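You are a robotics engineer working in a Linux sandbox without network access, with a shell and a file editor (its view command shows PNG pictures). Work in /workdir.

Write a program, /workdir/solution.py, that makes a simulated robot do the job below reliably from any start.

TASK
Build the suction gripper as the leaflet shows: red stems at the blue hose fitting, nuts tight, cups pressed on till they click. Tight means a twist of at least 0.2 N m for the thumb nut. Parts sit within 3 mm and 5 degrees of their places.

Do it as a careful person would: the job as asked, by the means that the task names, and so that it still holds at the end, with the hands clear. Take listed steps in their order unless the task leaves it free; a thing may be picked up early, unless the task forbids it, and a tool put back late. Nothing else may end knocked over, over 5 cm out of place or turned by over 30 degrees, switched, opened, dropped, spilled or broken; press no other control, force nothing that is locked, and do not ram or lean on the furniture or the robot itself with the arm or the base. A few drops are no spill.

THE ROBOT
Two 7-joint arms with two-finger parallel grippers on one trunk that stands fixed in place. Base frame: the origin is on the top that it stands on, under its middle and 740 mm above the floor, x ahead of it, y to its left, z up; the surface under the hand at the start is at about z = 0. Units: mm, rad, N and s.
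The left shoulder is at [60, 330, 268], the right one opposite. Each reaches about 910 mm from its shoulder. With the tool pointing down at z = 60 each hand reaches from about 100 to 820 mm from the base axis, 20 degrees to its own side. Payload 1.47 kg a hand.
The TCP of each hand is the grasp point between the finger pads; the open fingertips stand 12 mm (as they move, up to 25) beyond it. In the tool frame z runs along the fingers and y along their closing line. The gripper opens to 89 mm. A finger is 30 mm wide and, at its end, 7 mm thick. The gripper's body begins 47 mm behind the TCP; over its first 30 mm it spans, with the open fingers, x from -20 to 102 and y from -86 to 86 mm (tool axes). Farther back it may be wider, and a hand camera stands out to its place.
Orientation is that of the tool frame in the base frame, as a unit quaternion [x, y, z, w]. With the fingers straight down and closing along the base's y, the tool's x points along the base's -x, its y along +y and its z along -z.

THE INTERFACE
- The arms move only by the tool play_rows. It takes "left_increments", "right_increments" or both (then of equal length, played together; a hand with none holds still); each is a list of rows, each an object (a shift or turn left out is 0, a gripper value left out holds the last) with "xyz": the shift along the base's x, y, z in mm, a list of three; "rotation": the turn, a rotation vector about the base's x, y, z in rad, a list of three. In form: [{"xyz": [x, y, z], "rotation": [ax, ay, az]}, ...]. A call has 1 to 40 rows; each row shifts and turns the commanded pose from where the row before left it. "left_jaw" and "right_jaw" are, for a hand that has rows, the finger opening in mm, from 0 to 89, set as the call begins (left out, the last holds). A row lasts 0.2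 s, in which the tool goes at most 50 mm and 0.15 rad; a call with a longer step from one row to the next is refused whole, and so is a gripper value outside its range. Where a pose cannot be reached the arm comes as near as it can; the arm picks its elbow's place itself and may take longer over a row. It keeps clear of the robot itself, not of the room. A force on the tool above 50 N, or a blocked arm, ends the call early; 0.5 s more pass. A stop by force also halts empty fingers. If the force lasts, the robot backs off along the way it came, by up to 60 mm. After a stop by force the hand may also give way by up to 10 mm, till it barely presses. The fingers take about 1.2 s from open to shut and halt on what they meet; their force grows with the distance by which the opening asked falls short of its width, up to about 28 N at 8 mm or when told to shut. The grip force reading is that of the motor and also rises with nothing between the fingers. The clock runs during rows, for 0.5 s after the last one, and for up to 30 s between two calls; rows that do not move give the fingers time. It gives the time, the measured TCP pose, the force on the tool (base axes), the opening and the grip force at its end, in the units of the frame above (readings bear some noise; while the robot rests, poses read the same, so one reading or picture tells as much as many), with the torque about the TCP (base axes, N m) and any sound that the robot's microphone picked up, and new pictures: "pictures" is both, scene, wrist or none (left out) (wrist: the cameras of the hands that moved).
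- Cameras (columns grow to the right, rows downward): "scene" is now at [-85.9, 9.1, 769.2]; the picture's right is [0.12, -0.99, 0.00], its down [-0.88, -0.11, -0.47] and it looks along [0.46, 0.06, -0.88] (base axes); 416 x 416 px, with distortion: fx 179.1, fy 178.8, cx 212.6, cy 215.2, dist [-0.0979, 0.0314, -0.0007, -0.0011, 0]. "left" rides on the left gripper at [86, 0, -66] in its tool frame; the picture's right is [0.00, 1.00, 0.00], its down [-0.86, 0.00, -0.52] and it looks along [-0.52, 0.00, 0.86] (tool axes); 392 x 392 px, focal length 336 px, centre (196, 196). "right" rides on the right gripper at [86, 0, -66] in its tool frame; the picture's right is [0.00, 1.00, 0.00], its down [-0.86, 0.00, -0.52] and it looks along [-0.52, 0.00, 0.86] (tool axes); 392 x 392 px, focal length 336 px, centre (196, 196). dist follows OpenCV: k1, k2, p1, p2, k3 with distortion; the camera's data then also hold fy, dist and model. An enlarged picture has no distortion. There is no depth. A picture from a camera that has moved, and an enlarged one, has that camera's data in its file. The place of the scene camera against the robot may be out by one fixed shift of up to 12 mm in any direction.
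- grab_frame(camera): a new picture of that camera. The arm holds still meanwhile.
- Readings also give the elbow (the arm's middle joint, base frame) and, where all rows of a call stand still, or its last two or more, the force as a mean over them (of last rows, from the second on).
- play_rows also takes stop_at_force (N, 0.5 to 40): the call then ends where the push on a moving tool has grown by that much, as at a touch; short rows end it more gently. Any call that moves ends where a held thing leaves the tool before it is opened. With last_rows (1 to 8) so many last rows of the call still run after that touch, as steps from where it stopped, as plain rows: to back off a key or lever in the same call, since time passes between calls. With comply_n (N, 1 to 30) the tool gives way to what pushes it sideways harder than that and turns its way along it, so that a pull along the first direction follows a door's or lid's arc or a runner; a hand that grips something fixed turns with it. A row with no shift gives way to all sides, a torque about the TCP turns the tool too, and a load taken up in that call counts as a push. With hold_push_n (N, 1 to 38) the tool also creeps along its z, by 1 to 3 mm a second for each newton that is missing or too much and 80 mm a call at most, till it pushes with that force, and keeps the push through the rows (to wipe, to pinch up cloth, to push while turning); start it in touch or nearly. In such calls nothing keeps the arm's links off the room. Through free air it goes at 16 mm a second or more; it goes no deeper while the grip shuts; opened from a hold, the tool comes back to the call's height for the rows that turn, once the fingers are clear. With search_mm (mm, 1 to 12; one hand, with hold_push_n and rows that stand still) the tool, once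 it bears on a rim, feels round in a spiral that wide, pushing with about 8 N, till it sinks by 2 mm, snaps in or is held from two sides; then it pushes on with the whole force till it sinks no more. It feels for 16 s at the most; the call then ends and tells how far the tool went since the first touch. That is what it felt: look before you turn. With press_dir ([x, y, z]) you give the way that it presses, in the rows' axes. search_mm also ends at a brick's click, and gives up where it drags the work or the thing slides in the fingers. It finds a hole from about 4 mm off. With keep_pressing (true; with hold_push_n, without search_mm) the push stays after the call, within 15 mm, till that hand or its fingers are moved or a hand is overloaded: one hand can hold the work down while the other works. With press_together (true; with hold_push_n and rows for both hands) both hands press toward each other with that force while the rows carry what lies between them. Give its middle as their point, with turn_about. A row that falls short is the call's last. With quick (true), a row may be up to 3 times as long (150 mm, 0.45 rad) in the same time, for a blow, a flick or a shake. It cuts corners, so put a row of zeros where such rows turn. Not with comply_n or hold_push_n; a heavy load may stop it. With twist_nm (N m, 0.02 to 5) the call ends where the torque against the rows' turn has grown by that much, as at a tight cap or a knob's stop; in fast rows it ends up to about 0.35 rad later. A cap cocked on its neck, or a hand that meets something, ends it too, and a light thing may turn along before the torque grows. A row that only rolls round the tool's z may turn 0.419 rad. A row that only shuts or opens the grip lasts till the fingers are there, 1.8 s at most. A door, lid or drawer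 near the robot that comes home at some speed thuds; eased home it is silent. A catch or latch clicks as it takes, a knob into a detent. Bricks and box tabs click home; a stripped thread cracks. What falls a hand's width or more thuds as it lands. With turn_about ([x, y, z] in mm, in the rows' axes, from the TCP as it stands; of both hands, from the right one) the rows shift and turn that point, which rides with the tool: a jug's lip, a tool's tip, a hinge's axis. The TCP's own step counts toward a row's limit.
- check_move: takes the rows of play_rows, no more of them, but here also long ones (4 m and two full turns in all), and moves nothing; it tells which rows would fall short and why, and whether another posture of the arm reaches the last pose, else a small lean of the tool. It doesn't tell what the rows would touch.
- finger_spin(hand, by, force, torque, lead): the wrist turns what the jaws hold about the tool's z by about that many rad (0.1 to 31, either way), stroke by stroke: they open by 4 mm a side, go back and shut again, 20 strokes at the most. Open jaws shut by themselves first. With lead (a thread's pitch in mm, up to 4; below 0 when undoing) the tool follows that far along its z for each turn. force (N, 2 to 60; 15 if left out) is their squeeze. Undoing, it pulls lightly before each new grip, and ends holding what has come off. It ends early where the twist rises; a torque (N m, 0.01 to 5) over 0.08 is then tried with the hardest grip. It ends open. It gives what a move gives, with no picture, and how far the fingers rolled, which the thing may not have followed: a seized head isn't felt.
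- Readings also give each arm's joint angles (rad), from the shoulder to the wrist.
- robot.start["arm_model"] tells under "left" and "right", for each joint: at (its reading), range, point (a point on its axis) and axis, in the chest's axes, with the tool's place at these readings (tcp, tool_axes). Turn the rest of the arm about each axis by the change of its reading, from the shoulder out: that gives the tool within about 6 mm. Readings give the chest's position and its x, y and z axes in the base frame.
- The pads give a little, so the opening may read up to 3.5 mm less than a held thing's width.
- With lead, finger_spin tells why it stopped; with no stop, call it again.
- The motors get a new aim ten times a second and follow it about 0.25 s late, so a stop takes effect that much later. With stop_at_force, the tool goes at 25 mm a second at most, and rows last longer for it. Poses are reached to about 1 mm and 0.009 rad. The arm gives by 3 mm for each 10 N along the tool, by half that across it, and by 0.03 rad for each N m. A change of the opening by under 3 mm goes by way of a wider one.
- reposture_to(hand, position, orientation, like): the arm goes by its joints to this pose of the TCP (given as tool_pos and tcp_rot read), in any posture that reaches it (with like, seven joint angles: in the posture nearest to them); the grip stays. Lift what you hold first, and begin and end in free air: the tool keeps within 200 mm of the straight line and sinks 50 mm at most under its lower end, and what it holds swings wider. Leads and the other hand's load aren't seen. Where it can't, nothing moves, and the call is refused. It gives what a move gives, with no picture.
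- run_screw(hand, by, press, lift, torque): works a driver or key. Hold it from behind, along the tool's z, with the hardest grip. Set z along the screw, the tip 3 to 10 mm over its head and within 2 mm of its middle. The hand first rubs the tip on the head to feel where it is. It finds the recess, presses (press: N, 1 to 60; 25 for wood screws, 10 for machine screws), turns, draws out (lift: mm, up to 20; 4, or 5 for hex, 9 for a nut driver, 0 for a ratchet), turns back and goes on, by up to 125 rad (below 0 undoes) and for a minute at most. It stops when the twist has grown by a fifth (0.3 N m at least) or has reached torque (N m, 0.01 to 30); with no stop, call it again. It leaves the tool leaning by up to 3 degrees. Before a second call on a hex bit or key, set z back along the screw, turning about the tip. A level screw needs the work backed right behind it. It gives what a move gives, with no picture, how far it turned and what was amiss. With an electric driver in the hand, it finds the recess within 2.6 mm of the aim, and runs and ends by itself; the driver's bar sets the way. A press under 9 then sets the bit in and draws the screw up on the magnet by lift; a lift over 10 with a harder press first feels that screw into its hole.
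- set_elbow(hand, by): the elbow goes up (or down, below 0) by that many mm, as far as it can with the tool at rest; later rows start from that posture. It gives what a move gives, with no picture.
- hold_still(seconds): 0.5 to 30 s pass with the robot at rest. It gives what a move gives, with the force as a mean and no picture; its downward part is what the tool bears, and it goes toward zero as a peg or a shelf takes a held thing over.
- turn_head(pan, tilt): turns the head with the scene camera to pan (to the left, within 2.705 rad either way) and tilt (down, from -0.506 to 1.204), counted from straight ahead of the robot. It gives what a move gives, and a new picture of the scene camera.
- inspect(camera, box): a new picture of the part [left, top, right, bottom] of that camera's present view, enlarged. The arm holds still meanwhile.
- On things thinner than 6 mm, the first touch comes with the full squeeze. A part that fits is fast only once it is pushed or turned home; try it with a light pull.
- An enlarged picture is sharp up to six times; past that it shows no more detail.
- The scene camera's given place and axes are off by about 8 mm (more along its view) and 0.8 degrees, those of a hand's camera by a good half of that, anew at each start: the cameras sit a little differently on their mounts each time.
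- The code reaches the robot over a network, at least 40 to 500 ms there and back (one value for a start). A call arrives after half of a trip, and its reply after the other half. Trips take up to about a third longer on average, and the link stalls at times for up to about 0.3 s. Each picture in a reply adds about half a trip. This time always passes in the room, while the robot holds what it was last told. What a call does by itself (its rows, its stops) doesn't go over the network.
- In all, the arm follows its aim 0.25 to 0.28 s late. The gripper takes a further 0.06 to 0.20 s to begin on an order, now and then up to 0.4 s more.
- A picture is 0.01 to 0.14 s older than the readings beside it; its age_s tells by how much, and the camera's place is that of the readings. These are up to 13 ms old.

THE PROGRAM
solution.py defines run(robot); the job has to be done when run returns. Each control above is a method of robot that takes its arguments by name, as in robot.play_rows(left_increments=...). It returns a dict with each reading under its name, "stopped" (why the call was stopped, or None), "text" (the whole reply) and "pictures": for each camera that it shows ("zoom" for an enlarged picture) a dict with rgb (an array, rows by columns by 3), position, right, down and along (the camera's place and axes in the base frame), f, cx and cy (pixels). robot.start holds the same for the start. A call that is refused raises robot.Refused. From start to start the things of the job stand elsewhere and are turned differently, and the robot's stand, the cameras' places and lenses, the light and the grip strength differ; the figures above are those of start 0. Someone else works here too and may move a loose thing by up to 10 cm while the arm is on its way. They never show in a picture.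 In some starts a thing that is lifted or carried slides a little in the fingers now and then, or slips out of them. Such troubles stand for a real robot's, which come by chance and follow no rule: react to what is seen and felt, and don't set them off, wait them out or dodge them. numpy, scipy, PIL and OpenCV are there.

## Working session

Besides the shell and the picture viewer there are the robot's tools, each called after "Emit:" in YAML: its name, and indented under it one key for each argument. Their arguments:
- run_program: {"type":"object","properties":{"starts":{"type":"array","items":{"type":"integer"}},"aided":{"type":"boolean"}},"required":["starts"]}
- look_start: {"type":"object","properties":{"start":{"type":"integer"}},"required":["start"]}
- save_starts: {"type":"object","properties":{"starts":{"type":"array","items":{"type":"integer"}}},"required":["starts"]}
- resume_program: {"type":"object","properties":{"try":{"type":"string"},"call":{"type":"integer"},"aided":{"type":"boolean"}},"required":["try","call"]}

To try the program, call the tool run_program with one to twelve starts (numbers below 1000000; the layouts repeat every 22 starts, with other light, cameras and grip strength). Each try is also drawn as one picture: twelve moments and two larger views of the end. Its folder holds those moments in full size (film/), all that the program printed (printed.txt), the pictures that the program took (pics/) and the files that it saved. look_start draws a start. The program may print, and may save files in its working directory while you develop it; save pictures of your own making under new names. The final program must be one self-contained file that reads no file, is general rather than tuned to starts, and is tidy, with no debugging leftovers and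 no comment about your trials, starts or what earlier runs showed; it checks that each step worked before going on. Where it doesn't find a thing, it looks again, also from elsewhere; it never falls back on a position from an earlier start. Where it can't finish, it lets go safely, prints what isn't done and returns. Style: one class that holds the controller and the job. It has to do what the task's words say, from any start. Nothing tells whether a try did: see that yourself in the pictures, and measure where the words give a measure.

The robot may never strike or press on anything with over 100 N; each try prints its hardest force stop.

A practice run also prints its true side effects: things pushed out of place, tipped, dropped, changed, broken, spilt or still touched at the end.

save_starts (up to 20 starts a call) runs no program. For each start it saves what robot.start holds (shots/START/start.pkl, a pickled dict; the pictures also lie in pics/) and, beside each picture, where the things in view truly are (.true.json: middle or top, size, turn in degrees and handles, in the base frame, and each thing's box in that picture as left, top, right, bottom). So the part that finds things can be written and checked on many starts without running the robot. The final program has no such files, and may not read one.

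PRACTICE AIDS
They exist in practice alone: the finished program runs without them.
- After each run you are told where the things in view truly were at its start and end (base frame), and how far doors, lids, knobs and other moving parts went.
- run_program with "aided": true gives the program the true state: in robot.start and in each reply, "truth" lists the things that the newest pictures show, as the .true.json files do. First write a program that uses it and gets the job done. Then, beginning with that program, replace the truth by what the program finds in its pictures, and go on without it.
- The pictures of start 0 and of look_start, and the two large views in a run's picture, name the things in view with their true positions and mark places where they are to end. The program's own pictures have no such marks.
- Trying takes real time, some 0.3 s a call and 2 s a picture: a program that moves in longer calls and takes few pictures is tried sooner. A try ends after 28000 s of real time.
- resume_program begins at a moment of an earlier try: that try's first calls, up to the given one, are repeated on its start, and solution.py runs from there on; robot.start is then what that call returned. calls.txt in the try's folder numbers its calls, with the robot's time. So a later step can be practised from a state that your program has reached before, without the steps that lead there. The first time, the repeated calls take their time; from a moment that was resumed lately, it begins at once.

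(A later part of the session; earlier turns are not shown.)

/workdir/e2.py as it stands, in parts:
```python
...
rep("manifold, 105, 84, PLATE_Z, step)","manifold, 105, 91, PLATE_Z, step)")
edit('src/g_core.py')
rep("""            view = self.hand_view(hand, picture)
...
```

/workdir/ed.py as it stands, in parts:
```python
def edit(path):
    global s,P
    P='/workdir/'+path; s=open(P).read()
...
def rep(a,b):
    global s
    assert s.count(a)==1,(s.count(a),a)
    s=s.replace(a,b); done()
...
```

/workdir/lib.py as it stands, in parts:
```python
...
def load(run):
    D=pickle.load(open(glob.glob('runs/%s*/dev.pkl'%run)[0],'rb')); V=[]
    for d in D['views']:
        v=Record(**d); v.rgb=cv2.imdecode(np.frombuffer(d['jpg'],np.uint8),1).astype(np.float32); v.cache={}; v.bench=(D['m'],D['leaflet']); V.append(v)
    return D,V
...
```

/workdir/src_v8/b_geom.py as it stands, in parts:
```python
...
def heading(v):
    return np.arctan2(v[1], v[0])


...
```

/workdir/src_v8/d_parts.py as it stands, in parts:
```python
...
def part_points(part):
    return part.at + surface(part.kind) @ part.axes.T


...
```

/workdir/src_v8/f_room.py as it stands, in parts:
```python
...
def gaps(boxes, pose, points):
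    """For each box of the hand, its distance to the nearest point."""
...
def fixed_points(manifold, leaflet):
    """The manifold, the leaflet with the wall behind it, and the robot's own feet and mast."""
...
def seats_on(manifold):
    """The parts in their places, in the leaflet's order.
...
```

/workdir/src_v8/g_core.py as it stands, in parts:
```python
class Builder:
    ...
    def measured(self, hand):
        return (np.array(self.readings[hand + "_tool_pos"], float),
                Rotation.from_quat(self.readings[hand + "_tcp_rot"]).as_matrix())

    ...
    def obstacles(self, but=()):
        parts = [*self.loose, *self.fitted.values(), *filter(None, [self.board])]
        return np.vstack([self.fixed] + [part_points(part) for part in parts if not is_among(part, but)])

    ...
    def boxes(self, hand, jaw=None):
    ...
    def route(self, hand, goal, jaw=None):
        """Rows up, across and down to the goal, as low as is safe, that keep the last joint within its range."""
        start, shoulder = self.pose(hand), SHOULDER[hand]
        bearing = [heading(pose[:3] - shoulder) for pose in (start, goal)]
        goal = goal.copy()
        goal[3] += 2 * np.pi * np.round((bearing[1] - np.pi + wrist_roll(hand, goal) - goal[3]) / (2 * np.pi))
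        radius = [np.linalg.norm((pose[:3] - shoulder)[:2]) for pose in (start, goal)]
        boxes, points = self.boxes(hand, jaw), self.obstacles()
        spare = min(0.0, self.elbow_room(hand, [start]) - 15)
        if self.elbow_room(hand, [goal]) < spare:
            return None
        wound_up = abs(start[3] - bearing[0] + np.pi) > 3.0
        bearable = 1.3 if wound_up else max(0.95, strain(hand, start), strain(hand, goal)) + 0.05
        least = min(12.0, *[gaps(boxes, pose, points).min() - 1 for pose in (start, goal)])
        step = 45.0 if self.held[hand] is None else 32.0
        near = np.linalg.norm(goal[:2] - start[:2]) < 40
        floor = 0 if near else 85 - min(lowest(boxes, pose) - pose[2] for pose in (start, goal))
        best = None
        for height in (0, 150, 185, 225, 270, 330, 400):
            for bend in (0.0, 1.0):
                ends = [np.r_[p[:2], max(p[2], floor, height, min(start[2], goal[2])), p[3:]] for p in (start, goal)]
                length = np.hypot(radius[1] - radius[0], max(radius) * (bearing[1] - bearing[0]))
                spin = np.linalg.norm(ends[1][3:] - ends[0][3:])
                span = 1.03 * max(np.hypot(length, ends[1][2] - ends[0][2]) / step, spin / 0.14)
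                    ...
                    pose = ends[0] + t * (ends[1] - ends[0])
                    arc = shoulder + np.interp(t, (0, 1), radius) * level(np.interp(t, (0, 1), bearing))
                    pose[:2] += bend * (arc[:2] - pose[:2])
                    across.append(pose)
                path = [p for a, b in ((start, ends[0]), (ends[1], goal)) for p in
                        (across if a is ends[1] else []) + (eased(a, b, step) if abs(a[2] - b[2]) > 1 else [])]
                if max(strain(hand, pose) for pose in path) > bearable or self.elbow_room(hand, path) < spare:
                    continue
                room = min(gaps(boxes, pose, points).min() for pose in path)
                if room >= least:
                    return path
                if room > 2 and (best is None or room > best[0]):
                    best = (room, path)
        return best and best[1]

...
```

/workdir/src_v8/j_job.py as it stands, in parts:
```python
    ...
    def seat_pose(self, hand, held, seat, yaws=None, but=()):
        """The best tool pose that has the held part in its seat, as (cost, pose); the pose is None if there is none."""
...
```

```bash
cd /workdir; cat src/f_room.py; sed -n 1,90p src/d_parts.py; cat lib.py
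```

```text
# ---------------------------------------------------------------------------- room for the hand
# A tool pose is (x, y, z, yaw, pitch), see tool_axes. Obstacles are clouds of points.
def axes_of(pose):
    return tool_axes(pose[3], pose[4])


def backed_off(pose, distance):
    return np.r_[pose[:3] - distance * axes_of(pose)[:, 2], pose[3:]]


def fingertip(width):
    """How far the fingertips stand beyond the TCP at this opening."""
    return np.sqrt(55.0 ** 2 - (width / 2 - 9.0) ** 2) - 29.7


def hand_boxes(shut, opened):
    """The hand as boxes (low and high corners, tool frame, y >= 0) while it moves between two openings."""
    inner, outer, tip = shut / 2, opened / 2, fingertip(min(max(shut, 18.0), opened))
    return np.array([[[-15.4, inner, -15], [15.4, outer + 7.5, tip]],
                     [[-10, inner, -20], [10, outer + 14.5, tip - 11]],
                     [[-16, inner - 2, -47], [16, outer + 20, -10]],
                     [[-8, 0, -47], [8, outer + 36, -25]],
                     [[-8, 0, -75], [8, min(outer + 53, 87), -38]],
                     [[-29, 0, -85], [29, 55, -44]],
                     [[-40, 0, -175], [40, 56, -85]],
                     [[-59, 0, -123], [-30, 20, -80]],
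                     [[70, 0, -103], [110, 17, -57]],
                     [[30, 0, -130], [85, 10, -80]],
                     [[-52, 0, -300], [52, 52, -175]]], float)


def box_corners(boxes):
    return np.array([[b[i, 0], s * b[1, 1], b[k, 2]] for b in boxes for i in (0, 1) for s in (-1, 1) for k in (0, 1)])


def gaps(boxes, pose, points):
    """For each box of the hand, its distance to the nearest point."""
    q = (points - pose[:3]) @ axes_of(pose)
    q[:, 1] = np.abs(q[:, 1])
    q = q[(np.abs(q[:, 0]) < 170) & (q[:, 1] < 150) & (q[:, 2] < 130) & (q[:, 2] > -360)]
    if not len(q):
        return np.full(len(boxes), 60.0)
    outside = np.maximum(boxes[:, None, 0] - q, q - boxes[:, None, 1])
    return (np.linalg.norm(np.maximum(outside, 0), axis=2) + np.minimum(outside.max(2), 0)).min(1)


def lowest(boxes, pose):
    return pose[2] + (box_corners(boxes) @ axes_of(pose)[2]).min()


def block_points(pose, half_x, half_y, heights, spacing, x=0.0, y=0.0):
    """The top of a block at the last height, and its outline at the others."""
    gx, gy = np.meshgrid(np.linspace(-half_x, half_x, int(2 * half_x / spacing) + 2),
                         np.linspace(-half_y, half_y, int(2 * half_y / spacing) + 2))
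    rim = (np.abs(gx) == half_x) | (np.abs(gy) == half_y)
    layers = [on_floor_plan(pose, x + gx[rim], y + gy[rim], z) for z in heights[:-1]]
    return np.vstack(layers + [on_floor_plan(pose, x + gx.ravel(), y + gy.ravel(), heights[-1])])


def tube_points(start, end, radius, spacing):
    start, end = np.asarray(start, float), np.asarray(end, float)
    across = cross_axes(unit(end - start))
    angles = np.linspace(0, 2 * np.pi, max(8, int(2 * np.pi * radius / spacing)), endpoint=False)
    ring = radius * np.c_[np.cos(angles), np.sin(angles)] @ across
    line = np.linspace(start, end, int(np.linalg.norm(end - start) / spacing) + 2)
    return np.vstack([(line[:, None] + ring).reshape(-1, 3), end + ring / 2, end])


def cross_axes(axis):
    first = unit(np.cross(axis, UP if abs(axis[2]) < 0.9 else [1.0, 0.0, 0.0]))
    return np.array([first, np.cross(axis, first)])


def wall_behind(leaflet, manifold):
    """Pose of the wall that the leaflet leans on; its x points into the wall."""
    back = on_floor_plan(leaflet, 2 * LEAFLET_DEPTH, 0, 0)
    return np.r_[back[:2], manifold[2] + np.pi / 2 * np.sign(np.sin(leaflet[2] - manifold[2]))]


def fixed_points(manifold, leaflet):
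    """The manifold, the leaflet with the wall behind it, and the robot's own feet and mast."""
    clouds = [block_points(manifold, *PLATE_HALF, (27, 38, PLATE_Z), 7), block_points(manifold, 60, 60, (8, 12), 8),
              tube_points(*on_floor_plan(manifold, np.array([110, 144]), 0, 38), 10, 6)]
    for i, j in CORNERS:
        foot = on_floor_plan(manifold, i * STUD_X, j * ROW_Y, PLATE_Z)
        clouds += [tube_points(foot, foot + UP * SPACER, 6.5, 5), tube_points(foot, foot + UP * STUD, 3, 5)]
    x, y = [g.ravel() for g in np.meshgrid(np.linspace(-1, 1, 41), np.linspace(-1, 1, 31))]
    clouds.append(on_floor_plan(leaflet, (1 + x) * LEAFLET_DEPTH, y * LEAFLET_HALF, (1 - np.abs(x)) * LEAFLET_Z))
    y, z = [g.ravel() for g in np.meshgrid(np.arange(-900, 901, 25), np.arange(0, 751, 25))]
    clouds.append(on_floor_plan(wall_behind(leaflet, manifold), 0, y, z))
    for shoulder in SHOULDER.values():
        foot = shoulder * [1, 1, 0]
        clouds += [tube_points(foot, foot + UP * 110, ARM_BASE, 10), tube_points(foot, foot + UP * 330, 56, 14),
                   block_points((*foot[:2], 0), 35, 32, (20, 45, 70), 12, x=-85)]
    clouds += [tube_points([0, 0, 0], [0, 0, 12], 48, 9), tube_points([-10, 0, 0], [-10, 0, 760], 36, 14)]
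    return np.vstack(clouds)


def clear_of_bases(part):
    """The level shift that takes a part well clear of the arms' bases."""
    out = np.vstack([(part_points(part) - shoulder) * [1, 1, 0] for shoulder in SHOULDER.values()])
    nearest = min(out, key=np.linalg.norm)
    return unit(nearest) * max(0.0, ARM_BASE + 20 - np.linalg.norm(nearest))


def wrist_place(hand, pose):
    along = axes_of(pose)[:, 2]
    out = pose[:3] - 247 * along - SHOULDER[hand]
    return SHOULDER[hand] + out - 76 * unit(out - (out @ along) * along)


def limbs(hand, pose, elbow=None):
    """Points along an arm, four each for the upper arm, forearm, wrist, hand and camera. By default the elbow is up."""
    shoulder, wrist = SHOULDER[hand], wrist_place(hand, pose)
    if elbow is None:
        span, out = np.linalg.norm(wrist - shoulder), unit(wrist - shoulder)
        along = np.clip((UPPER_ARM ** 2 - FOREARM ** 2 + span ** 2) / (2 * span), -UPPER_ARM, UPPER_ARM)
        elbow = shoulder + along * out + np.sqrt(UPPER_ARM ** 2 - along ** 2) * unit(UP - out[2] * out)
    joints = np.array([shoulder, elbow, wrist, *pose[:3] + [[0, 0, -247], [0, 0, -30], [70, 0, -80]] @ axes_of(pose).T])
    return np.linspace(joints[:-1], joints[1:], 5, axis=1)[:, 1:].reshape(-1, 3)


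def wrist_roll(hand, pose):
    """How far the last joint is from the middle of its range, with the elbow straight up."""
    return wrap(pose[3] - heading(pose[:3] - 150 * axes_of(pose)[:, 2] - SHOULDER[hand]) + np.pi)


def strain(hand, pose):
    """0 for an easy pose of the arm, 1 at the edge of what it can do."""
    out = wrist_place(hand, pose) - SHOULDER[hand]
    span, roll = np.linalg.norm(out), abs(wrist_roll(hand, pose))
    ends = pose[:3] + np.array([[0, 0, -200], [110, 0, -80]]) @ axes_of(pose).T
    body, camera = np.linalg.norm((ends - SHOULDER[OTHER[hand]])[:, :2], axis=1)
    low_wrist = (pose[4] * np.cos(roll) - 0.6) / 0.45
    return max(0.0, (span - 560) / 72, (260 - span) / 130, (150 - np.hypot(*out[:2])) / 90, (roll - 2.1) / 0.85,
               (260 - body) / 65, (200 - camera) / 65, low_wrist)


def eased(start, end, step):
    """Poses from start to end, slow at both ends, no more than `step` mm or 0.14 rad apart."""
    span = max(np.linalg.norm(end[:3] - start[:3]) / step, np.linalg.norm(end[3:] - start[3:]) / 0.14)
    if span < 0.4:
        return [end]
    count = int(np.ceil(span + 1.2))
    speed = np.minimum(1.0, 0.4 + 0.6 * np.minimum(np.arange(count), np.arange(count)[::-1]))
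    return list(start + np.outer(np.cumsum(speed) / speed.sum(), end - start))


# ---------------------------------------------------------------------------- ways to hold a part
CLEARANCE = np.array([1.5, 1.5, 3, 3, 4, 4, 5, 5, 5, 5, 8])
YAWS = np.arange(24) * np.pi / 12
PITCHES = (0.0, -0.25, 0.25, -0.45, 0.45, -0.58, 0.6, -0.68, 0.8, 0.95)


def stand_off(kind):
    """How far before its grip the hand stops, and how far it lifts the part at first."""
    return 45 if kind.endswith("stem") else 32


def room_at(boxes, pose, points, way, least=0.0):
    """What is left over the needed clearance, at a pose and on the way out of it; it stops looking below `least`."""
    points = points[np.linalg.norm(points - pose[:3], axis=1) < 400]
    room = 60.0 if lowest(boxes[2:], pose) > 4 else least - 1
    for distance in (0, 12, 28, 50):
        if room < least:
            break
        room = min(room, (gaps(boxes, np.r_[pose[:3] + distance * way, pose[3:]], points) - CLEARANCE).min())
    return room


def grips_on(part, pitches, cornered=False):
    """The ways in which the pads can close on the part without touching what it lies on.

    A cornered part may also be held at the pads' edge or, if it lies, askew.
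    Yields (cost, the part in the tool frame, the tool poses that hold it so).
    """
    spec, axis, own = KINDS[part.kind], part.axes[:, 2], part_points(part)
    floor = max(0.0, part.at[2] - hang(part.kind, part.axes))
    stands = np.sin(tilt_of(part)) < 0.12
    all_round = stands and not spec.half

    def grip(yaw, pitch, offset, zone, width):
        tip, shut, length = fingertip(width), hand_boxes(width + 4, width + 4), np.linalg.norm(zone[-1] - zone[0])
        square = stands and pitch == 0
        depth = length / 2 if square else np.clip(length / 2, 6, 8)
        pose = np.r_[zone[6] - tool_axes(yaw, pitch) @ [offset, 0, tip - depth], yaw, pitch]
        pose = backed_off(pose, max(0.0, floor + 1.5 - lowest(shut[:1], pose)) / np.cos(pitch))
        for rise in (0, 4, 8):
            local = (zone - pose[:3] - UP * rise) @ axes_of(pose)
            covered = np.mean((np.abs(local[:, 0]) < 14) & (local[:, 2] < tip - 2) & (local[:, 2] > -12)) * length
            if covered > 3.5 and (square or gaps(shut, pose, own - UP * rise).min() > 0.5):
                bare = max(0.0, min(length - 2.5, 11) - covered)
                return 0.06 * abs(offset) + abs(pitch) + 0.2 * bare, pose + [0, 0, rise, 0, 0]
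        return None, None

    along = heading(part.axes[:, 0] if spec.half else axis)
    middle = part.at + np.outer(np.linspace(*spec.grip, 13) - height_of(part.kind) / 2, axis)
    holds = [(abs(x) / 15, along, middle + x * part.axes[:, 0], spec.width)
             for x in ((0, 35, -35, 55, -55, 75, -75) if spec.half else (0,))]
    for skew in np.arange(1, 8) * np.pi / 8 if cornered and abs(axis[2]) < 0.1 else ():
        holds.append((3 - 2 * np.sin(skew), along + skew, part.at + np.outer(np.linspace(-4, 4, 13), UP),
                      np.ptp(own @ level(along + skew + np.pi / 2))))
    offsets = (0, 5, -5, 9, -9) + (12, -12) * cornered if stands else (0, 4, -4, 8, -8, 12, -12, 16, -16)
    for (extra, along, zone, width), pitch, offset in product(holds, pitches, offsets):
        for yaw in (0.0,) if all_round else (along, along + np.pi):
            cost, pose = grip(yaw, pitch, offset, zone, width)
            if pose is not None:
                yield cost + extra, relative(part, pose[:3], axes_of(pose)), [
                    np.r_[zone[6] + turn(UP * more) @ (pose[:3] - zone[6]), yaw + more, pitch]
                    for more in (YAWS if all_round else (0.0,))]


def righting_pitch(held):
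    """The pitch of the tool at which the held part stands upright."""
    pitch = np.arctan2(held.axes[0, 2], -held.axes[2, 2])
    return (pitch + 0.9) % np.pi - 0.9 if held.kind in ("filter", "bar") else pitch


def ways_down(held, slant=0.4):
    """(cost, pitch, height of the TCP) for setting a held part down, the more upright the better.

    slant: how far it may be left to tip into its resting position.
    """
    boxes, tilts, ways = hand_boxes(span_of(held), span_of(held) + 14), KINDS[held.kind].tilts, []
    for pitch in np.arange(-0.7, 1.16, 0.05).round(2):
        pose = np.array([0, 0, 0, 0, pitch])
        part = carried(held, pose[:3], axes_of(pose))
        height = hang(part.kind, part.axes) - part.at[2]
        drop = max(0.0, 1.2 - height - lowest(boxes[:2], pose), 5 - height - lowest(boxes[2:], pose))
        rest = tilts[np.argmin(np.abs(tilts - tilt_of(part)) - 0.1 * (tilts == 0))]
        amiss = abs(rest - tilt_of(part))
        if drop < 20 * slant + 2 and amiss < slant:
            steep = max(0, -0.45 - pitch, pitch - 0.9)
            cost = work_left(rest) + 8 * amiss + 0.35 * drop + 0.5 * abs(pitch) + 6 * steep
            ways.append((cost, pitch, height + drop))
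    return sorted(ways)


def work_left(tilt):
    return np.interp(tilt, (0, 0.15, 0.5, 1.6, 3.2), (0, 0, 7, 9, 18))


def seats_on(manifold):
    """The parts in their places, in the leaflet's order.

    entry: how far above its place a part first meets another. cover: the number of the seat that hides it later.
    """
    def seat(kind, x, y, foot, entry, cover=None):
        at = on_floor_plan(manifold, x, y, PLATE_Z + foot + height_of(kind) / 2)
        part = make_part(kind, at, turn(UP * manifold[2]))
        part.entry, part.cover = entry, cover
        return part

    stems, corners = {1: "red stem", -1: "grey stem"}, list(enumerate(CORNERS))
    seats = [seat("filter", i * PORT_X, j * ROW_Y, -PORT_DEPTH, PORT_DEPTH, 4 + k) for k, (i, j) in corners]
    seats += [seat(stems[i], i * PORT_X, j * ROW_Y, 0, height_of("filter") - PORT_DEPTH, 8 + k % 2)
              for k, (i, j) in corners]
    seats += [seat("bar", 0, j * ROW_Y, SPACER, height_of("red stem") - SPACER, 10 + k) for k, (i, j) in corners[:2]]
    seats += [seat("nut", i * STUD_X, j * ROW_Y, SPACER + SLAB_Z, STUD - SPACER - SLAB_Z) for i, j in CORNERS]
    return seats + [seat("cup", i * PORT_X, j * ROW_Y, height_of(stems[i]) - BARB, BARB) for i, j in CORNERS[::-1]]


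def sits_in(seat, view):
    found = fit_part(seat, [view], (0.5, 0.5, 4, 0.03, 0.03, 0.02))
    return found.score > 0.55 and np.linalg.norm(found.at - seat.at) < 2.7 and tilt_of(found) < 0.08


# ---------------------------------------------------------------------------- the parts' shapes
# A part is a record of its kind, the place of its middle and its axes (z runs from its foot to its top).
def make_part(kind, at, axes):
    return Record(kind=kind, at=np.array(at, float), axes=np.array(axes, float), score=0.0, error=1.0)


def is_among(part, parts):
    return any(other is part for other in parts)


def height_of(kind):
    return KINDS[kind].profile[-1][0]


def radius_of(kind):
    return max(r for _, r in KINDS[kind].profile)


def tilt_of(part):
    """The angle from upright; filters and bars are alike at both ends."""
    up = part.axes[2, 2]
    return np.arccos(np.clip(abs(up) if part.kind in ("filter", "bar") else up, -1, 1))


def is_askew(held):
    """Whether a held part has its ends or its rims between the pads, not its sides."""
    return abs(held.axes[1, 2]) > 0.35


def span_of(held):
    return np.ptp(part_points(held)[:, 1]) if is_askew(held) else KINDS[held.kind].width


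def least_span(held):
    """The narrowest opening that can still hold the part; one that is askew may turn between the pads."""
    width = KINDS[held.kind].width
    return (min(width, height_of(held.kind)) if is_askew(held) else width) - 5


def carried(part, at, axes):
    """A part known in the frame (at, axes), in the base frame."""
    return make_part(part.kind, at + axes @ part.at, axes @ part.axes)


def relative(part, at, axes):
    return make_part(part.kind, (part.at - at) @ axes, axes.T @ part.axes)


def hang(kind, axes):
    """How far the part's lowest point is below its middle."""
    if KINDS[kind].half:
        return np.abs(axes[2]) @ [*KINDS[kind].half, SLAB_Z / 2]
    z, r = np.array(KINDS[kind].profile, float).T
    return np.max(r * np.hypot(*axes[2, :2]) - (z - z[-1] / 2) * axes[2, 2])


@lru_cache(None)
def surface(kind):
    """Points on a part, about its middle."""
    if KINDS[kind].half:
        slab = block_points((0, 0, 0), *KINDS[kind].half, (-SLAB_Z / 2, 0, SLAB_Z / 2), 5)
        pegs = [tube_points((x, y, SLAB_Z / 2), (x, y, SLAB_Z / 2 + 7), 4, 4)
                for x in (-84, -28, 28, 84) for y in (-32, 32) if kind == "board"]
        return np.vstack([slab] + pegs)
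    z, r = np.array(KINDS[kind].profile, float).T
    corners = [(a, b) for a, b, c, d in zip(z, r, np.r_[0, r[:-1]], np.r_[r[1:], 0]) if b >= max(c, d)]
    rings = corners + [(a, np.interp(a, z, r)) for a in np.arange(0, z[-1], 5)] + [(0, r[0] / 2), (z[-1], r[-1] / 2)]
    return np.array([b * level(t) + UP * (a - z[-1] / 2) for a, b in rings
                     for t in np.linspace(0, 2 * np.pi, max(8, int(1.6 * b)), endpoint=False)])


def part_points(part):
    return part.at + surface(part.kind) @ part.axes.T


def circle(radius, z, spacing):
    """Points of a level circle, their tangents and their outward directions."""
    angles = np.linspace(0, 2 * np.pi, max(10, int(2 * np.pi * radius / spacing)), endpoint=False)
    out = np.c_[np.cos(angles), np.sin(angles), 0 * angles]
    return radius * out + UP * z, np.cross(UP, out), out


def slab_edges(kind, eye, spacing):
    half, lines = KINDS[kind].half, []
    for k in (0, 1):
        for side in (1, -1):
            out, along = side * np.eye(3)[k], np.eye(3)[1 - k]
            steps = np.arange(1 - half[1 - k], half[1 - k], spacing * (1, 3)[k])
import glob,pickle,json,time,sys
from PIL import Image
exec(compile(''.join(open(f).read() for f in sorted(glob.glob('src/[a-y]_*.py'))),'solution.py','exec'))
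np.set_printoptions(precision=2,suppress=True,linewidth=200)
def toview(l):
    v=Record(**l); v.rgb=l['rgb'].astype(np.float32); v.cache={}; return v
def grid(ims,out='v/a.png',cols=4,size=392):
    rows=(len(ims)+cols-1)//cols
    im=Image.new('RGB',(cols*size,rows*size))
    for i,a in enumerate(ims): im.paste(Image.fromarray(np.clip(a,0,255).astype(np.uint8)).resize((size,size),Image.LANCZOS),((i%cols)*size,(i//cols)*size))
    im.save(out)
def draw(view,parts,scale=1):
    im=cv2.resize(np.clip(view.rgb,0,255).astype(np.uint8),None,fx=scale,fy=scale,interpolation=cv2.INTER_CUBIC)
    for p in parts:
        for u,v in (project(view,edges_of(p,view,1.0)[0])+.5)*scale-.5: cv2.circle(im,(int(round(u)),int(round(v))),0 if scale<2 else 1,(0,255,0),-1)
        u,v=project(view,p.at)*scale; cv2.putText(im,'%s %.2f'%(p.kind[:3],p.score),(int(u)+10,int(v)-12),0,.4*max(1,scale*.6),(255,0,255))
    return im
def show(p): return '%s %s tilt %.1f az %.0f sc %.2f'%(p.kind,p.at.round(1),np.degrees(np.arccos(np.clip(p.axes[2,2],-1,1))),np.degrees(heading(p.axes[:,0 if p.kind=='bar' else 2])),p.score)
def load(run):
    D=pickle.load(open(glob.glob('runs/%s*/dev.pkl'%run)[0],'rb')); V=[]
    for d in D['views']:
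        v=Record(**d); v.rgb=cv2.imdecode(np.frombuffer(d['jpg'],np.uint8),1).astype(np.float32); v.cache={}; v.bench=(D['m'],D['leaflet']); V.append(v)
    return D,V
def label(im,t):
    im=np.ascontiguousarray(np.clip(im,0,255).astype(np.uint8)); cv2.putText(im,t,(4,14),0,.45,(255,255,0),1); return im
def heldof(v):
    return [carried(p,*v.tool) for p in v.held.values() if p] if hasattr(v,'tool') else []
```

```bash
cd /workdir; sed -n 90,260p src/d_parts.py; cat src/b_geom.py | sed -n 25,88p; cat t_m2.py
```

```text
            steps = np.arange(1 - half[1 - k], half[1 - k], spacing * (1, 3)[k])
            for z in (SLAB_Z / 2, -SLAB_Z / 2)[:1 + int(eye @ out > half[k] + 0.15 * eye[2])]:
                points = out * (half[k] - BEVEL * (z > 0)) + UP * z + np.outer(steps, along)
                lines.append((points, along + 0 * points, out + 0 * points))
    for x, r in KINDS[kind].holes:
        for depth in (0.0, CHAMFER):
            points, tangents, out = circle(r + CHAMFER - depth, SLAB_Z / 2 - depth, spacing * 1.5)
            lines.append((points + [x, 0, 0], tangents, out))
    return [np.vstack(column) for column in zip(*lines)]


def turned_edges(kind, eye, spacing, grey):
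    """Outline of a turned part as seen from `eye`; with `grey`, also the edges within the outline."""
    z, r = np.array(KINDS[kind].profile, float).T
    z = z - z[-1] / 2
    normals = unit(np.vstack([[0, -1], np.c_[np.diff(z), -np.diff(r)], [0, 1]]))
    lines = []
    for i in range(len(z)):
        before, after = normals[i], normals[i + 1]
        if before[0] * after[1] - before[1] * after[0] > 0:
            points, tangents, out = circle(r[i], z[i], spacing)
            lines.append((points, tangents, out * (before + after)[0] + UP * (before + after)[1]))
        if i + 1 < len(z) and z[i + 1] - z[i] > 1.2:
            cosine = (r[i] - after[1] * (eye[2] - z[i]) / after[0]) / max(np.hypot(*eye[:2]), 1e-6)
            for side in (1, -1) if abs(cosine) < 1 else ():
                out = level(heading(eye) + side * np.arccos(cosine))
                a, b = r[i] * out + UP * z[i], r[i + 1] * out + UP * z[i + 1]
                count = int(np.linalg.norm(np.cross(b - a, unit(eye))) / spacing) + 1
                points = a + np.outer((np.arange(count) + 0.5) / count, b - a)
                lines.append((points, unit(b - a) + 0 * points, out * after[0] + UP * after[1] + 0 * points))
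    if KINDS[kind].hue is None:
        lines += [circle(1.5, z[-1], spacing / 2)]
    points, tangents, out = [np.vstack(column) for column in zip(*lines)]
    steps = np.geomspace(0.4, 2.2 * max(z[-1], r.max()), 22)
    q = points[:, None] + unit(eye - points)[:, None] * (steps if grey else np.r_[steps, -steps])[:, None]
    hidden = (np.hypot(q[..., 0], q[..., 1]) < np.interp(q[..., 2], z, r) - 0.08) & (np.abs(q[..., 2]) < z[-1] - 0.05)
    shown = ~hidden.any(1)
    return points[shown], tangents[shown], out[shown]


def edges_of(part, view, spacing=1.5, grey=False):
    """Points on the part's visible edges, with the outward normals across the line of sight."""
    eye = (view.at - part.at) @ part.axes
    if KINDS[part.kind].half:
        points, tangents, out = slab_edges(part.kind, eye, spacing)
    else:
        points, tangents, out = turned_edges(part.kind, eye, spacing, grey or KINDS[part.kind].hue is None)
    normals = unit(np.cross(points - eye, tangents))
    normals *= np.where((normals * out).sum(1) < 0, -1, 1)[:, None]
    return part.at + points @ part.axes.T, normals @ part.axes.T


def behind_box(eye, points, low, high):
    d = points - eye
    d[np.abs(d) < 1e-9] = 1e-9
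    a, b = (low - eye) / d, (high - eye) / d
    enter, leave = np.minimum(a, b).max(1), np.maximum(a, b).min(1)
    return (enter < leave) & (enter < 1) & (leave > 0)


def out_of_sight(eye, points, manifold, leaflet):
    """Whether the points lie in or behind the manifold or the leaflet."""
    hidden = np.zeros(len(points), bool)
    slope = np.arctan2(LEAFLET_DEPTH, LEAFLET_Z)
    plate = ((-110, -50, 27), (110, 50, PLATE_Z)), ((-62, -62, 0), (62, 62, 27)), ((110, -9, 29), (144, 9, 47))
    sheet = [((0, -LEAFLET_HALF, -40), (90, LEAFLET_HALF, 285))]
    for pose, lean, boxes in ((manifold, 0, plate), (leaflet, slope, sheet)):
        axes, at = tool_axes(pose[2], lean) @ TOOL_DOWN, np.r_[pose[:2], 0]
        for box in np.array(boxes):
            hidden |= behind_box((eye - at) @ axes, (points - at) @ axes, *box)
    return hidden


def masked(view, points):
    """Whether the fingers, the manifold or the leaflet hide the points from a hand's camera."""
    if not hasattr(view, "tool"):
        return np.zeros(len(points), bool)
    at, axes = view.tool
    eye, local = (view.at - at) @ axes, (points - at) @ axes
    local[:, 1] = np.abs(local[:, 1])
    fingers = hand_boxes(view.width - 0.8, view.width + 1.0)[:2]
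    hidden = out_of_sight(view.at, points + UP, *view.bench)
    return hidden | np.any([behind_box(eye * [1, 0, 1], local, *box) for box in fingers], 0)


# ---------------------------------------------------------------------------- seeing the parts
def colour_of(view):
    """Hue (0 red, pi/2 yellow, -pi/2 blue), saturation and chroma of each pixel, with the colour cast taken out."""
    if "colour" not in view.cache:
        rgb = cv2.GaussianBlur(view.rgb, (0, 0), 0.6)
        pixels = rgb[::4, ::4].reshape(-1, 3) + 1
        plain = pixels[(np.ptp(pixels, axis=1) < 0.25 * pixels.max(1)) & (pixels.max(1) > 35)]
        if len(plain) > 100:
            rgb = rgb / np.median(plain / plain.mean(1, keepdims=True), 0)
        u, v = rgb[..., 0] - rgb[..., 1], rgb[..., :2].mean(2) - rgb[..., 2]
        chroma = np.hypot(u, v)
        view.cache["colour"] = np.arctan2(v, u), chroma / (rgb.mean(2) + 10), chroma
    return view.cache["colour"]


def likeness(view, kind):
    """The image in which the kind's edges are sought: 1 on its colour and 0 elsewhere, or brightness if it is grey."""
    if KINDS[kind].hue is None:
        return log_grey(view)
    if kind not in view.cache:
        hue, saturation, chroma = colour_of(view)
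        gate = np.clip((0.55 - np.abs(wrap(hue - KINDS[kind].hue))) / 0.25, 0, 1)
        strongest, vivid = [cv2.dilate(image * gate, np.ones((5, 5))) for image in (chroma, saturation)]
        mask = np.clip(chroma * gate / (strongest + 1), 0, 0.85) / 0.85 * np.clip((vivid - 0.15) / 0.2, 0, 1)
        view.cache[kind] = mask.astype(np.float32)
    return view.cache[kind]


def filling(part, view):
    """The share of the part's face that has its colour in the picture."""
    points = part.at + surface(part.kind) * (0.6, 0.6, 0.9) @ part.axes.T
    pixels = project(view, points)
    pixels = pixels[in_picture(view, pixels) & ~masked(view, points)]
    if not len(pixels):
        return 0.0
    hue, saturation, _ = [image[tuple(np.round(pixels).astype(int).T[::-1])] for image in colour_of(view)]
    if KINDS[part.kind].hue is None:
        return np.mean(saturation < 0.25)
    return np.mean((saturation > 0.2) * np.clip((0.26 - np.abs(wrap(hue - KINDS[part.kind].hue))) / 0.12, 0, 1))


def seek_edges(part, view, reach, grey=False):
    """For each edge point in sight: how far out (mm) the picture's edge lies, and how clear it is (0 to 1)."""
    grey = grey or KINDS[part.kind].hue is None
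    points, normals = edges_of(part, view, grey=grey)
    pixels = project(view, points)
    shown = in_picture(view, pixels, 2) & ~masked(view, points)
    if shown.sum() < 8:
        return None
    points, normals, pixels = points[shown], normals[shown], pixels[shown]
    outward = project(view, points + normals) - pixels
    scale = np.median(np.linalg.norm(outward, axis=1))
    step = max(0.5 / scale, reach / 20)
    offsets = np.arange(-1, 1.001, 1 / (np.ceil(reach / step) + 4)) * (np.ceil(reach / step) + 4) * step
    places = pixels[:, None] + offsets[:, None] * outward[:, None]
    aside = outward[:, None, ::-1] * [1, -1] * max(0.4, 0.8 / scale)
    image = log_grey(view) if grey else likeness(view, part.kind)
    lines = np.mean([sample(image, places + k * aside) for k in (-1, 0, 1)], 0)
    slope = -ndimage.gaussian_filter1d(lines, 1.5, axis=1, order=1, mode="nearest") / (step * scale)
    slope = np.abs(slope) if grey else slope
    clear = np.clip(slope * max(1.0, 2 * step * scale) / (0.025 if grey else 0.1), 0, None)
    peak = (slope[:, 1:-1] >= slope[:, :-2]) & (slope[:, 1:-1] > slope[:, 2:])
    k = 1 + np.argmax(peak * np.minimum(clear, 1 + 0.1 * clear)[:, 1:-1] * np.exp(-(offsets[1:-1] / reach) ** 2), 1)
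    rows = np.arange(len(k))
    a, b, c = slope[rows, k - 1], slope[rows, k], slope[rows, k + 1]
    offset = offsets[k] + step * np.clip(0.5 * (c - a) / np.maximum(2 * b - a - c, 1e-9), -0.5, 0.5)
    clear = np.clip(1.4 * clear[rows, k] - 0.4, 0, 1) * peak[rows, k - 1]
    return Record(points=points, normals=normals, offset=offset, pixel=1 / scale, share=shown.mean(), clear=clear,
                  borne=clear * np.exp(-0.5 * (offset / (0.45 + 0.45 / scale)) ** 2))


def agreement(part, views):
    """The share of the part's edges that the pictures bear out, if its colour is right too."""
    scores = []
    for view in views:
        edges = seek_edges(part, view, 1.5)
        if edges is None:
            scores.append(0.0)
            continue
        score = edges.borne.mean()
        if part.kind == "bar":
            inner = np.abs((edges.points - part.at) @ part.axes[:, 1]) < radius_of("bar") - 0.5
            score = np.sqrt(edges.borne[inner].mean() * edges.borne[~inner].mean()) if 0 < inner.mean() < 1 else 0.0
        scores.append(score * min(1.0, edges.share / 0.5) * min(1.0, filling(part, view) / 0.75))
    return float(np.mean(scores))

    return np.array([np.cos(yaw), np.sin(yaw), 0.0])


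def tool_axes(yaw, pitch=0.0):
    """Fingers down, the camera looking along `yaw`; `pitch` swings the fingertips towards the camera's side."""
    return turn(UP * yaw) @ turn([0.0, pitch, 0.0]) @ TOOL_DOWN


def on_floor_plan(pose, x, y, z):
    """Points given in the frame of a flat thing at pose (x, y, yaw)."""
    c, s = np.cos(pose[2]), np.sin(pose[2])
    return np.stack(np.broadcast_arrays(pose[0] + c * x - s * y, pose[1] + s * x + c * y, z), -1).astype(float)


def project(view, points):
    q = (points - view.at) @ view.axes
    return view.centre + view.f * q[..., :2] / np.maximum(q[..., 2:], 1.0)


def rays(view, pixels):
    q = (np.asarray(pixels, float) - view.centre) / view.f
    return unit(q @ view.axes[:, :2].T + view.axes[:, 2])


def on_plane(view, pixels, z):
    d = rays(view, pixels)
    return view.at + d * (z - view.at[2]) / np.minimum(d[..., 2:], -1e-3)


def in_picture(view, pixels, margin=1.0):
    return np.all((pixels >= margin) & (pixels <= np.array(view.rgb.shape[1::-1]) - 1 - margin), -1)


def sample(image, pixels):
    """Bilinear samples of an image at an array (rows, columns, 2) of pixel places."""
    return cv2.remap(image, pixels.astype(np.float32), None, cv2.INTER_LINEAR, borderMode=cv2.BORDER_REPLICATE)


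def make_view(picture, at=None, axes=None):
    """A picture without distortion, with its camera's place and axes."""
    rgb = picture["rgb"].astype(np.float32)
    f, centre = float(picture["f"]), np.array([picture["cx"], picture["cy"]]) - 0.5
    if picture.get("dist") is not None:
        lens = np.array([[f, 0, centre[0]], [0, picture.get("fy", f), centre[1]], [0, 0, 1]])
        ideal = np.array([[f, 0, centre[0]], [0, f, centre[1]], [0, 0, 1]])
        rgb = cv2.undistort(rgb, lens, np.array(picture["dist"], float), None, ideal)
    if at is None:
        at = np.array(picture["position"], float)
        axes = Rotation.from_matrix(np.array([picture[k] for k in ("right", "down", "along")]).T).as_matrix()
    return Record(rgb=rgb, at=at, axes=axes, f=f, centre=centre, cache={})


def log_grey(view):
    if "grey" not in view.cache:
        view.cache["grey"] = np.log(view.rgb.mean(2) + 8.0)
    return view.cache["grey"]


def top_view(view, image, pose, half_x, half_y, z, step):
    """The image resampled on the level plane at z round pose (x, y, yaw); returns it with each sample's place."""
    x, y = np.meshgrid(np.arange(-half_x, half_x + 1e-6, step), np.arange(-half_y, half_y + 1e-6, step))
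    places = on_floor_plan(pose, x, y, z)
    pixels = project(view, places)
    return sample(image, pixels), places, in_picture(view, pixels)
from lib import *
D,V=load('037_start4400'); A=[v for v in V if v.why=='examine' and 112<v.n<240]
ims=[]
for v in A[:12]:
    p=make_part('filter',[133,191,9] if not 150<v.n<165 else [154,416,9],np.eye(3)); f=fit_part(p,[v],RESTING)
    ims.append(label(draw(v,[p]),'%d fit %.2f fill %.2f'%(v.n,f.score,filling(f,v))))
grid(ims,cols=4)
D,V=load('037_start4472'); A=[v for v in V if 390<v.n<490]
grid([label(v.rgb,'%d %s'%(v.n,v.why)) for v in A[:24]],'v/b.png',cols=6,size=330)
```

```bash
cd /workdir; ls runs/037_start4472*; awk '$1>=340 && $1<=400' runs/037_start4472*/log.txt | cut -c1-260; sed -n 355,368p runs/037_start4472*/calls.txt | cut -c1-300
cat > t_q.py <<'E'
exec(open('lib.py').read())
D,V=load('037_start4472')
for j in D['joints']:
    if 350<=j[0]<=372:
        r=j[3]; ax=Rotation.from_quat(r[3]).as_matrix(); yaw=heading(ax[:,1])-np.pi/2
        print(j[0],j[1],'R',r[0],'yaw %.2f'%yaw,'z-axis',ax[:,2].round(2),'elbow',r[1],'| L',j[2][0],j[-1])
for v in V:
    if 350<=v.n<=372 and v.truth:
        print(v.n,v.why,[(o['name'],o['centre'],o['tilt']) for o in v.truth if o['name'] in('long stem','clamp bar','short stem')])
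E
python t_q.py
```

```text
calls.txt
dev.pkl
film
film.png
log.txt
pics
printed.txt
solution.py
 340  465.9   confirm -> 4 True true-err [-0.9  0.1 -0.5] T0
 341  465.9   confirm -> 5 True true-err [ 0.1 -0.9 -0.5] T0
 342  465.9   confirm -> 6 True true-err [-0.9 -0.9 -0.5] T0
 343  465.9   confirm -> 7 True true-err [ 0.1 -0.9 -0.5] T0
 343  465.9  install 8 bar [222.1  40.1  67. ] T0 s0.00 real 698
 352  479.9   examine -> True right bar [322.9 -91.8   6. ] T1 s0.76 true-err [-0.1  0.2  1. ] T0
 352  479.9   in_the_way -> None need 0
 359  491.2    check_held -> at [-5.24  0.07 22.67] axis [-0.    0.01 -1.  ] true-err [ 0.5 -0.1  0.7] T0
 361  494.0   take -> True direct True right pose [327.9  -92.18  27.61   3.06   0.  ] jaw 41 cost 1.1 w 26.1
 364  498.2    check_held -> at [-5.26  0.17 22.82] axis [-0.    0.01 -1.  ] true-err [-0.2  0.7  0.7] T1
 367  502.0   bring -> True [-0.14  0.96 54.89]
 370  512.1      > play_rows {'stop_at_force': 4} | stopped in row 18 (right hand): force | F [-0.7, 0.3, 0.6] M [0.18, -0.01, 0.05] w 26.1 z 91.2
 371  513.5      > play_rows {'stop_at_force': 6} | stopped in row 3 (right hand): force | F [-0.4, -0.3, -0.4] M [0.14, -0.03, -0.02] w 26.1 z 91.0
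 372  514.9      > play_rows {'hold_push_n': 6} |  | F [0.2, -0.8, 4.4] M [-0.11, 0.05, 0.0] w 26.1 z 90.9
 372  514.9   put_in -> True [0.31 0.49 1.06]
 376  518.9   confirm -> 8 True true-err [0.1 0.1 0. ] T0
 376  518.9  install -> True
 376  518.9  install 9 bar [282.1  40.1  67. ] T0 s0.00 real 777
 385  531.0   examine -> True left bar [363.5 349.9   3.2] T0 s0.71 true-err [-0.5 -0.1 -1.8] T0
 385  531.0   in_the_way -> None need 0
 392  543.9    check_held -> at [-0.65  0.03 21.63] axis [ 0.  0. -1.] true-err [-0.2 -1.2 -1.2] T0
 394  546.7   take -> True direct True left pose [363.52 349.91  26.47   4.76   0.  ] jaw 41 cost 1.3 w 25.9
 398  554.2    check_held -> at [-0.61  0.09 21.47] axis [ 0.  0. -1.] true-err [-0.5  1.  -1.3] T0
355 486.8 s grab_frame
356 488.5 s play_rows
357 489.8 s play_rows
358 491.2 s play_rows
359 491.4 s grab_frame
360 492.5 s play_rows
361 494.0 s play_rows
362 494.2 s check_move
363 498.2 s play_rows
364 498.4 s grab_frame
365 499.7 s play_rows
366 501.0 s play_rows
367 502.0 s play_rows
368 502.9 s play_rows
351 play_rows R [385.5, -97.8, 185.9] yaw -3.22 z-axis [ 0.   -0.01 -1.  ] elbow [46.0, -317.5, 565.1] | L [355.4, 376.6, 318.7] 479.9
354 play_rows R [327.0, -91.8, 60.9] yaw -3.22 z-axis [-0.  0. -1.] elbow [87.9, -301.4, 563.7] | L [355.4, 376.6, 318.7] 486.7
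356 play_rows R [328.3, -92.6, 34.7] yaw -3.23 z-axis [-0.  0. -1.] elbow [113.8, -291.7, 559.8] | L [355.4, 376.5, 318.7] 488.5
357 play_rows R [329.6, -93.3, 28.4] yaw -3.23 z-axis [-0.  0. -1.] elbow [122.1, -287.1, 559.0] | L [355.4, 376.5, 318.7] 489.8
358 play_rows R [328.5, -92.5, 28.4] yaw -3.23 z-axis [ 0.01  0.   -1.  ] elbow [117.8, -290.0, 556.9] | L [355.4, 376.5, 318.7] 491.2
360 play_rows R [328.9, -93.6, 34.0] yaw -3.23 z-axis [ 0.01  0.   -1.  ] elbow [111.8, -288.0, 557.5] | L [355.4, 376.5, 318.7] 492.5
361 play_rows R [328.9, -93.2, 64.9] yaw -3.23 z-axis [ 0.01  0.   -1.  ] elbow [81.9, -298.7, 561.5] | L [355.4, 376.5, 318.7] 494.0
363 play_rows R [221.5, 45.0, 155.5] yaw -1.57 z-axis [ 0. -0. -1.] elbow [52.5, -304.7, 564.6] | L [355.4, 376.6, 318.7] 498.2
365 play_rows R [223.7, 44.9, 151.4] yaw -1.57 z-axis [ 0. -0. -1.] elbow [55.7, -304.7, 562.7] | L [355.4, 376.5, 318.7] 499.7
366 play_rows R [220.8, 44.7, 145.9] yaw -1.57 z-axis [-0.01  0.   -1.  ] elbow [58.2, -300.0, 564.0] | L [355.4, 376.5, 318.7] 501.0
367 play_rows R [221.7, 46.3, 144.7] yaw -1.57 z-axis [ 0. -0. -1.] elbow [60.2, -298.7, 560.4] | L [355.4, 376.5, 318.7] 502.0
368 play_rows R [222.0, 45.0, 145.1] yaw -1.57 z-axis [ 0. -0. -1.] elbow [60.7, -299.5, 563.8] | L [355.4, 376.5, 318.7] 502.9
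369 play_rows R [222.0, 45.1, 113.6] yaw -1.57 z-axis [ 0. -0. -1.] elbow [72.4, -285.4, 562.9] | L [355.4, 376.5, 318.7] 507.7
370 play_rows R [222.8, 45.8, 91.2] yaw -1.57 z-axis [ 0.  0. -1.] elbow [86.9, -276.1, 562.4] | L [355.4, 376.5, 318.7] 512.1
371 play_rows R [222.0, 45.2, 91.0] yaw -1.57 z-axis [ 0.  0. -1.] elbow [88.3, -275.8, 558.8] | L [355.4, 376.5, 318.7] 513.5
372 play_rows R [222.2, 45.7, 90.9] yaw -1.57 z-axis [ 0.  0. -1.] elbow [85.0, -277.9, 559.8] | L [355.4, 376.5, 318.7] 514.9
352 examine [('long stem', [282.0, 77.0, 82.0], 0), ('long stem', [223.0, 76.0, 82.0], 0), ('short stem', [223.0, 5.0, 73.0], 0), ('short stem', [282.0, 5.0, 73.0], 0), ('clamp bar', [364.0, 350.0, 5.0], 0), ('clamp bar', [323.0, -92.0, 5.0], 0)]
355 take [('long stem', [282.0, 77.0, 82.0], 0), ('long stem', [223.0, 76.0, 82.0], 0), ('short stem', [223.0, 5.0, 73.0], 0), ('short stem', [282.0, 5.0, 73.0], 0), ('clamp bar', [364.0, 350.0, 5.0], 0), ('clamp bar', [323.0, -92.0, 5.0], 0)]
359 check_held [('long stem', [282.0, 77.0, 82.0], 0), ('long stem', [223.0, 76.0, 82.0], 0), ('short stem', [223.0, 5.0, 73.0], 0), ('short stem', [282.0, 5.0, 73.0], 0), ('clamp bar', [364.0, 350.0, 5.0], 0), ('clamp bar', [323.0, -92.0, 5.0], 0)]
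364 check_held [('long stem', [271.0, 85.0, 84.0], 23), ('long stem', [223.0, 76.0, 82.0], 0), ('short stem', [223.0, 5.0, 73.0], 0), ('short stem', [282.0, 5.0, 73.0], 0), ('clamp bar', [364.0, 350.0, 5.0], 0), ('clamp bar', [222.0, 39.0, 132.0], 1)]
```

```bash
cd /workdir; cat > t_q2.py <<'E'
exec(open('lib.py').read())
D,V=load('037_start4472')
st=pickle.loads([v for k,v in D['states'].items() if k==('install',343)][0])
b=Builder.__new__(Builder); r=st.pop('readings'); vars(b).update(st); b.readings=r
b.fixed=fixed_points(b.manifold,b.leaflet); b.seats=seats_on(b.manifold); b.fitted={n:b.seats[n] for n in b.fitted}
j=[j for j in D['joints'] if j[0]==361][0]
for h,k in(('left',2),('right',3)):
    b.readings.update({h+'_tool_pos':j[k][0],h+'_elbow':j[k][1],h+'_joint angles':j[k][2],h+'_tcp_rot':j[k][3]}); b.aim[h]=b.measured(h)
b.readings['right_grip_width']=26.1
v=[v for v in V if v.n==364][0]; b.held['right']=v.held['right']
b.loose=[p for p in b.loose if not(p.kind=='bar' and p.at[1]<0)]
seat=b.seats[8]
pose=b.seat_pose('right',b.held['right'],seat,list(heading(seat.axes[:,0])+np.array([0,np.pi])))[1]
goal=pose+[0,0,seat.entry+14,0,0]
path=b.route('right',goal); bx=b.boxes('right'); P=b.obstacles()
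print(b.pose('right'),goal)
for p in path: print(p,gaps(bx,p,P).min().round(1),gaps(bx,p,part_points(b.seats[4])).min().round(1),gaps(bx,p,part_points(b.seats[5])).min().round(1))
print(b.seats[4].at,b.seats[5].at)
E
python t_q2.py
```

```text
[328.9  -93.2   64.9   -3.23   0.01] [222.03  45.29 156.67   4.71  -0.  ]
[328.9  -93.2   75.69  -3.23   0.01] 0.7 134.5 60.0
[328.9  -93.2  102.65  -3.23   0.01] 13.6 135.0 60.0
[328.9  -93.2  113.44  -3.23   0.01] 13.7 136.4 60.0
[325.56 -88.87 114.79  -3.17   0.01] 15.2 138.3 60.0
[317.21 -78.05 118.17  -3.04   0.01] 12.6 60.0 123.3
[308.86 -67.23 121.54  -2.92   0.  ] 10.0 133.5 89.4
[300.51 -56.41 124.92  -2.79   0.  ] 13.1 97.8 81.6
[292.16 -45.59 128.3   -2.66   0.  ] 16.5 88.7 78.6
[283.81 -34.77 131.68  -2.53   0.  ] 15.4 80.4 71.6
[275.46 -23.95 135.05  -2.4    0.  ] 10.4 74.7 49.3
[267.12 -13.13 138.43  -2.27   0.  ] 13.7 67.3 26.8
[258.77  -2.31 141.81  -2.14   0.  ] 5.8 54.2 5.8
[250.42   8.51 145.19  -2.01   0.  ] 2.5 36.8 2.5
[242.07  19.33 148.56  -1.88   0.  ] 8.4 21.0 8.4
[233.72  30.15 151.94  -1.75   0.  ] 10.4 10.4 25.0
[225.37  40.97 155.32  -1.62   0.  ] 12.6 12.6 40.5
[222.03  45.29 156.67  -1.57  -0.  ] 13.9 13.9 43.3
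[222.07  76.05  81.5 ] [282.07  76.11  81.5 ]
```

```bash
cd /workdir; cat > p1.py <<'E'
exec(open('ed.py').read())
edit('src/g_core.py')
rep('''        least = min(12.0, *[gaps(boxes, pose, points).min() - 1 for pose in (start, goal)])
        step = 45.0 if self.held[hand] is None else 32.0
''','''        at_ends = np.array([gaps(boxes, pose, points).min() - 1 for pose in (start, goal)])
        held = self.held[hand]
        step, wanted = (45.0, 12.0) if held is None else (32.0, 20.0 if held.kind == "bar" else 12.0)
''')
rep('''                room = min(gaps(boxes, pose, points).min() for pose in path)
                if room >= least:
                    return path
                if room > 2 and (best is None or room > best[0]):
                    best = (room, path)
''','''                room = np.array([gaps(boxes, pose, points).min() for pose in path])
                aside = np.linalg.norm((np.array(path)[:, None] - [start, goal]) * [1, 1, 0, 100, 100], axis=2)
                slack = np.min(room - np.minimum(wanted, (at_ends + 0.2 * aside).min(1)))
                if slack >= 0:
                    return path
                if room.min() >= min(2, *at_ends) and (best is None or slack > best[0] + 0.5):
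                    best = (slack, path)
''')
rep('''        """Rows up, across and down to the goal, as low as is safe, that keep the last joint within its range."""
''','''        """Rows up, across and down to the goal, as low as is safe, that keep the last joint within its range.

        Only close to an end that is itself cramped may the way be narrower than wanted.
        """
''')
E
python p1.py; python t_q2.py
grep -h -B3 -A2 "search_mm" runs/03[2-7]*/log.txt | awk '1' | grep -c search_mm
for f in runs/03[2-7]*/log.txt; do awk -v f=$f '/install [0-9]/{k=$5} /search_mm/{print f, k, $0}' $f; done | grep " bar " | cut -c1-260
```

```text
[328.9  -93.2   64.9   -3.23   0.01] [222.03  45.29 156.67   4.71  -0.  ]
[328.9  -93.2   77.54  -3.23   0.01] 1.3 134.5 60.0
[328.9  -93.2  109.15  -3.23   0.01] 13.6 135.8 60.0
[328.9  -93.2  140.75  -3.23   0.01] 31.5 143.6 60.0
[328.9  -93.2  172.36  -3.23   0.01] 61.5 157.5 60.0
[328.9  -93.2  185.    -3.23   0.01] 73.9 164.4 60.0
[325.56 -88.87 185.    -3.17   0.01] 74.2 165.7 60.0
[317.21 -78.05 185.    -3.04   0.01] 73.9 60.0 158.2
[308.86 -67.23 185.    -2.92   0.  ] 73.2 163.8 128.5
[300.51 -56.41 185.    -2.79   0.  ] 73.1 134.8 116.7
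[292.16 -45.59 185.    -2.66   0.  ] 68.4 123.8 105.0
[283.81 -34.77 185.    -2.53   0.  ] 62.9 111.5 86.9
[275.46 -23.95 185.    -2.4    0.  ] 60.3 98.6 68.5
[267.12 -13.13 185.    -2.27   0.  ] 52.5 85.8 52.5
[258.77  -2.31 185.    -2.14   0.  ] 43.1 71.6 43.1
[250.42   8.51 185.    -2.01   0.  ] 42.3 57.9 42.3
[242.07  19.33 185.    -1.88   0.  ] 42.7 47.4 42.7
[233.72  30.15 185.    -1.75   0.  ] 42.5 42.5 48.8
[225.37  40.97 185.    -1.62   0.  ] 42.2 42.2 58.1
[222.03  45.29 185.    -1.57  -0.  ] 42.2 42.2 60.8
[222.03  45.29 178.7   -1.57  -0.  ] 35.9 35.9 56.4
[222.03  45.29 162.97  -1.57  -0.  ] 20.2 20.2 46.4
[222.03  45.29 156.67  -1.57  -0.  ] 13.9 13.9 43.3
[222.07  76.05  81.5 ] [282.07  76.11  81.5 ]
29
runs/037_start4472/log.txt bar  422  588.9      > play_rows {'hold_push_n': 8, 'search_mm': 3} | the left tool went since the first touch: [1.9, 0.0, -36.8] stopped in row 4 (left hand): it sank and bears again, or is held from two sides | F [-0.2, -0.2, 0.6] 
runs/037_start4472/log.txt bar  437  627.0      > play_rows {'hold_push_n': 8, 'search_mm': 3} | the left tool went since the first touch: [0.2, 1.8, -5.3] | F [-4.5, -15.1, 5.4] M [-0.1, 0.25, -0.25] w 25.9 z 94.1
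```

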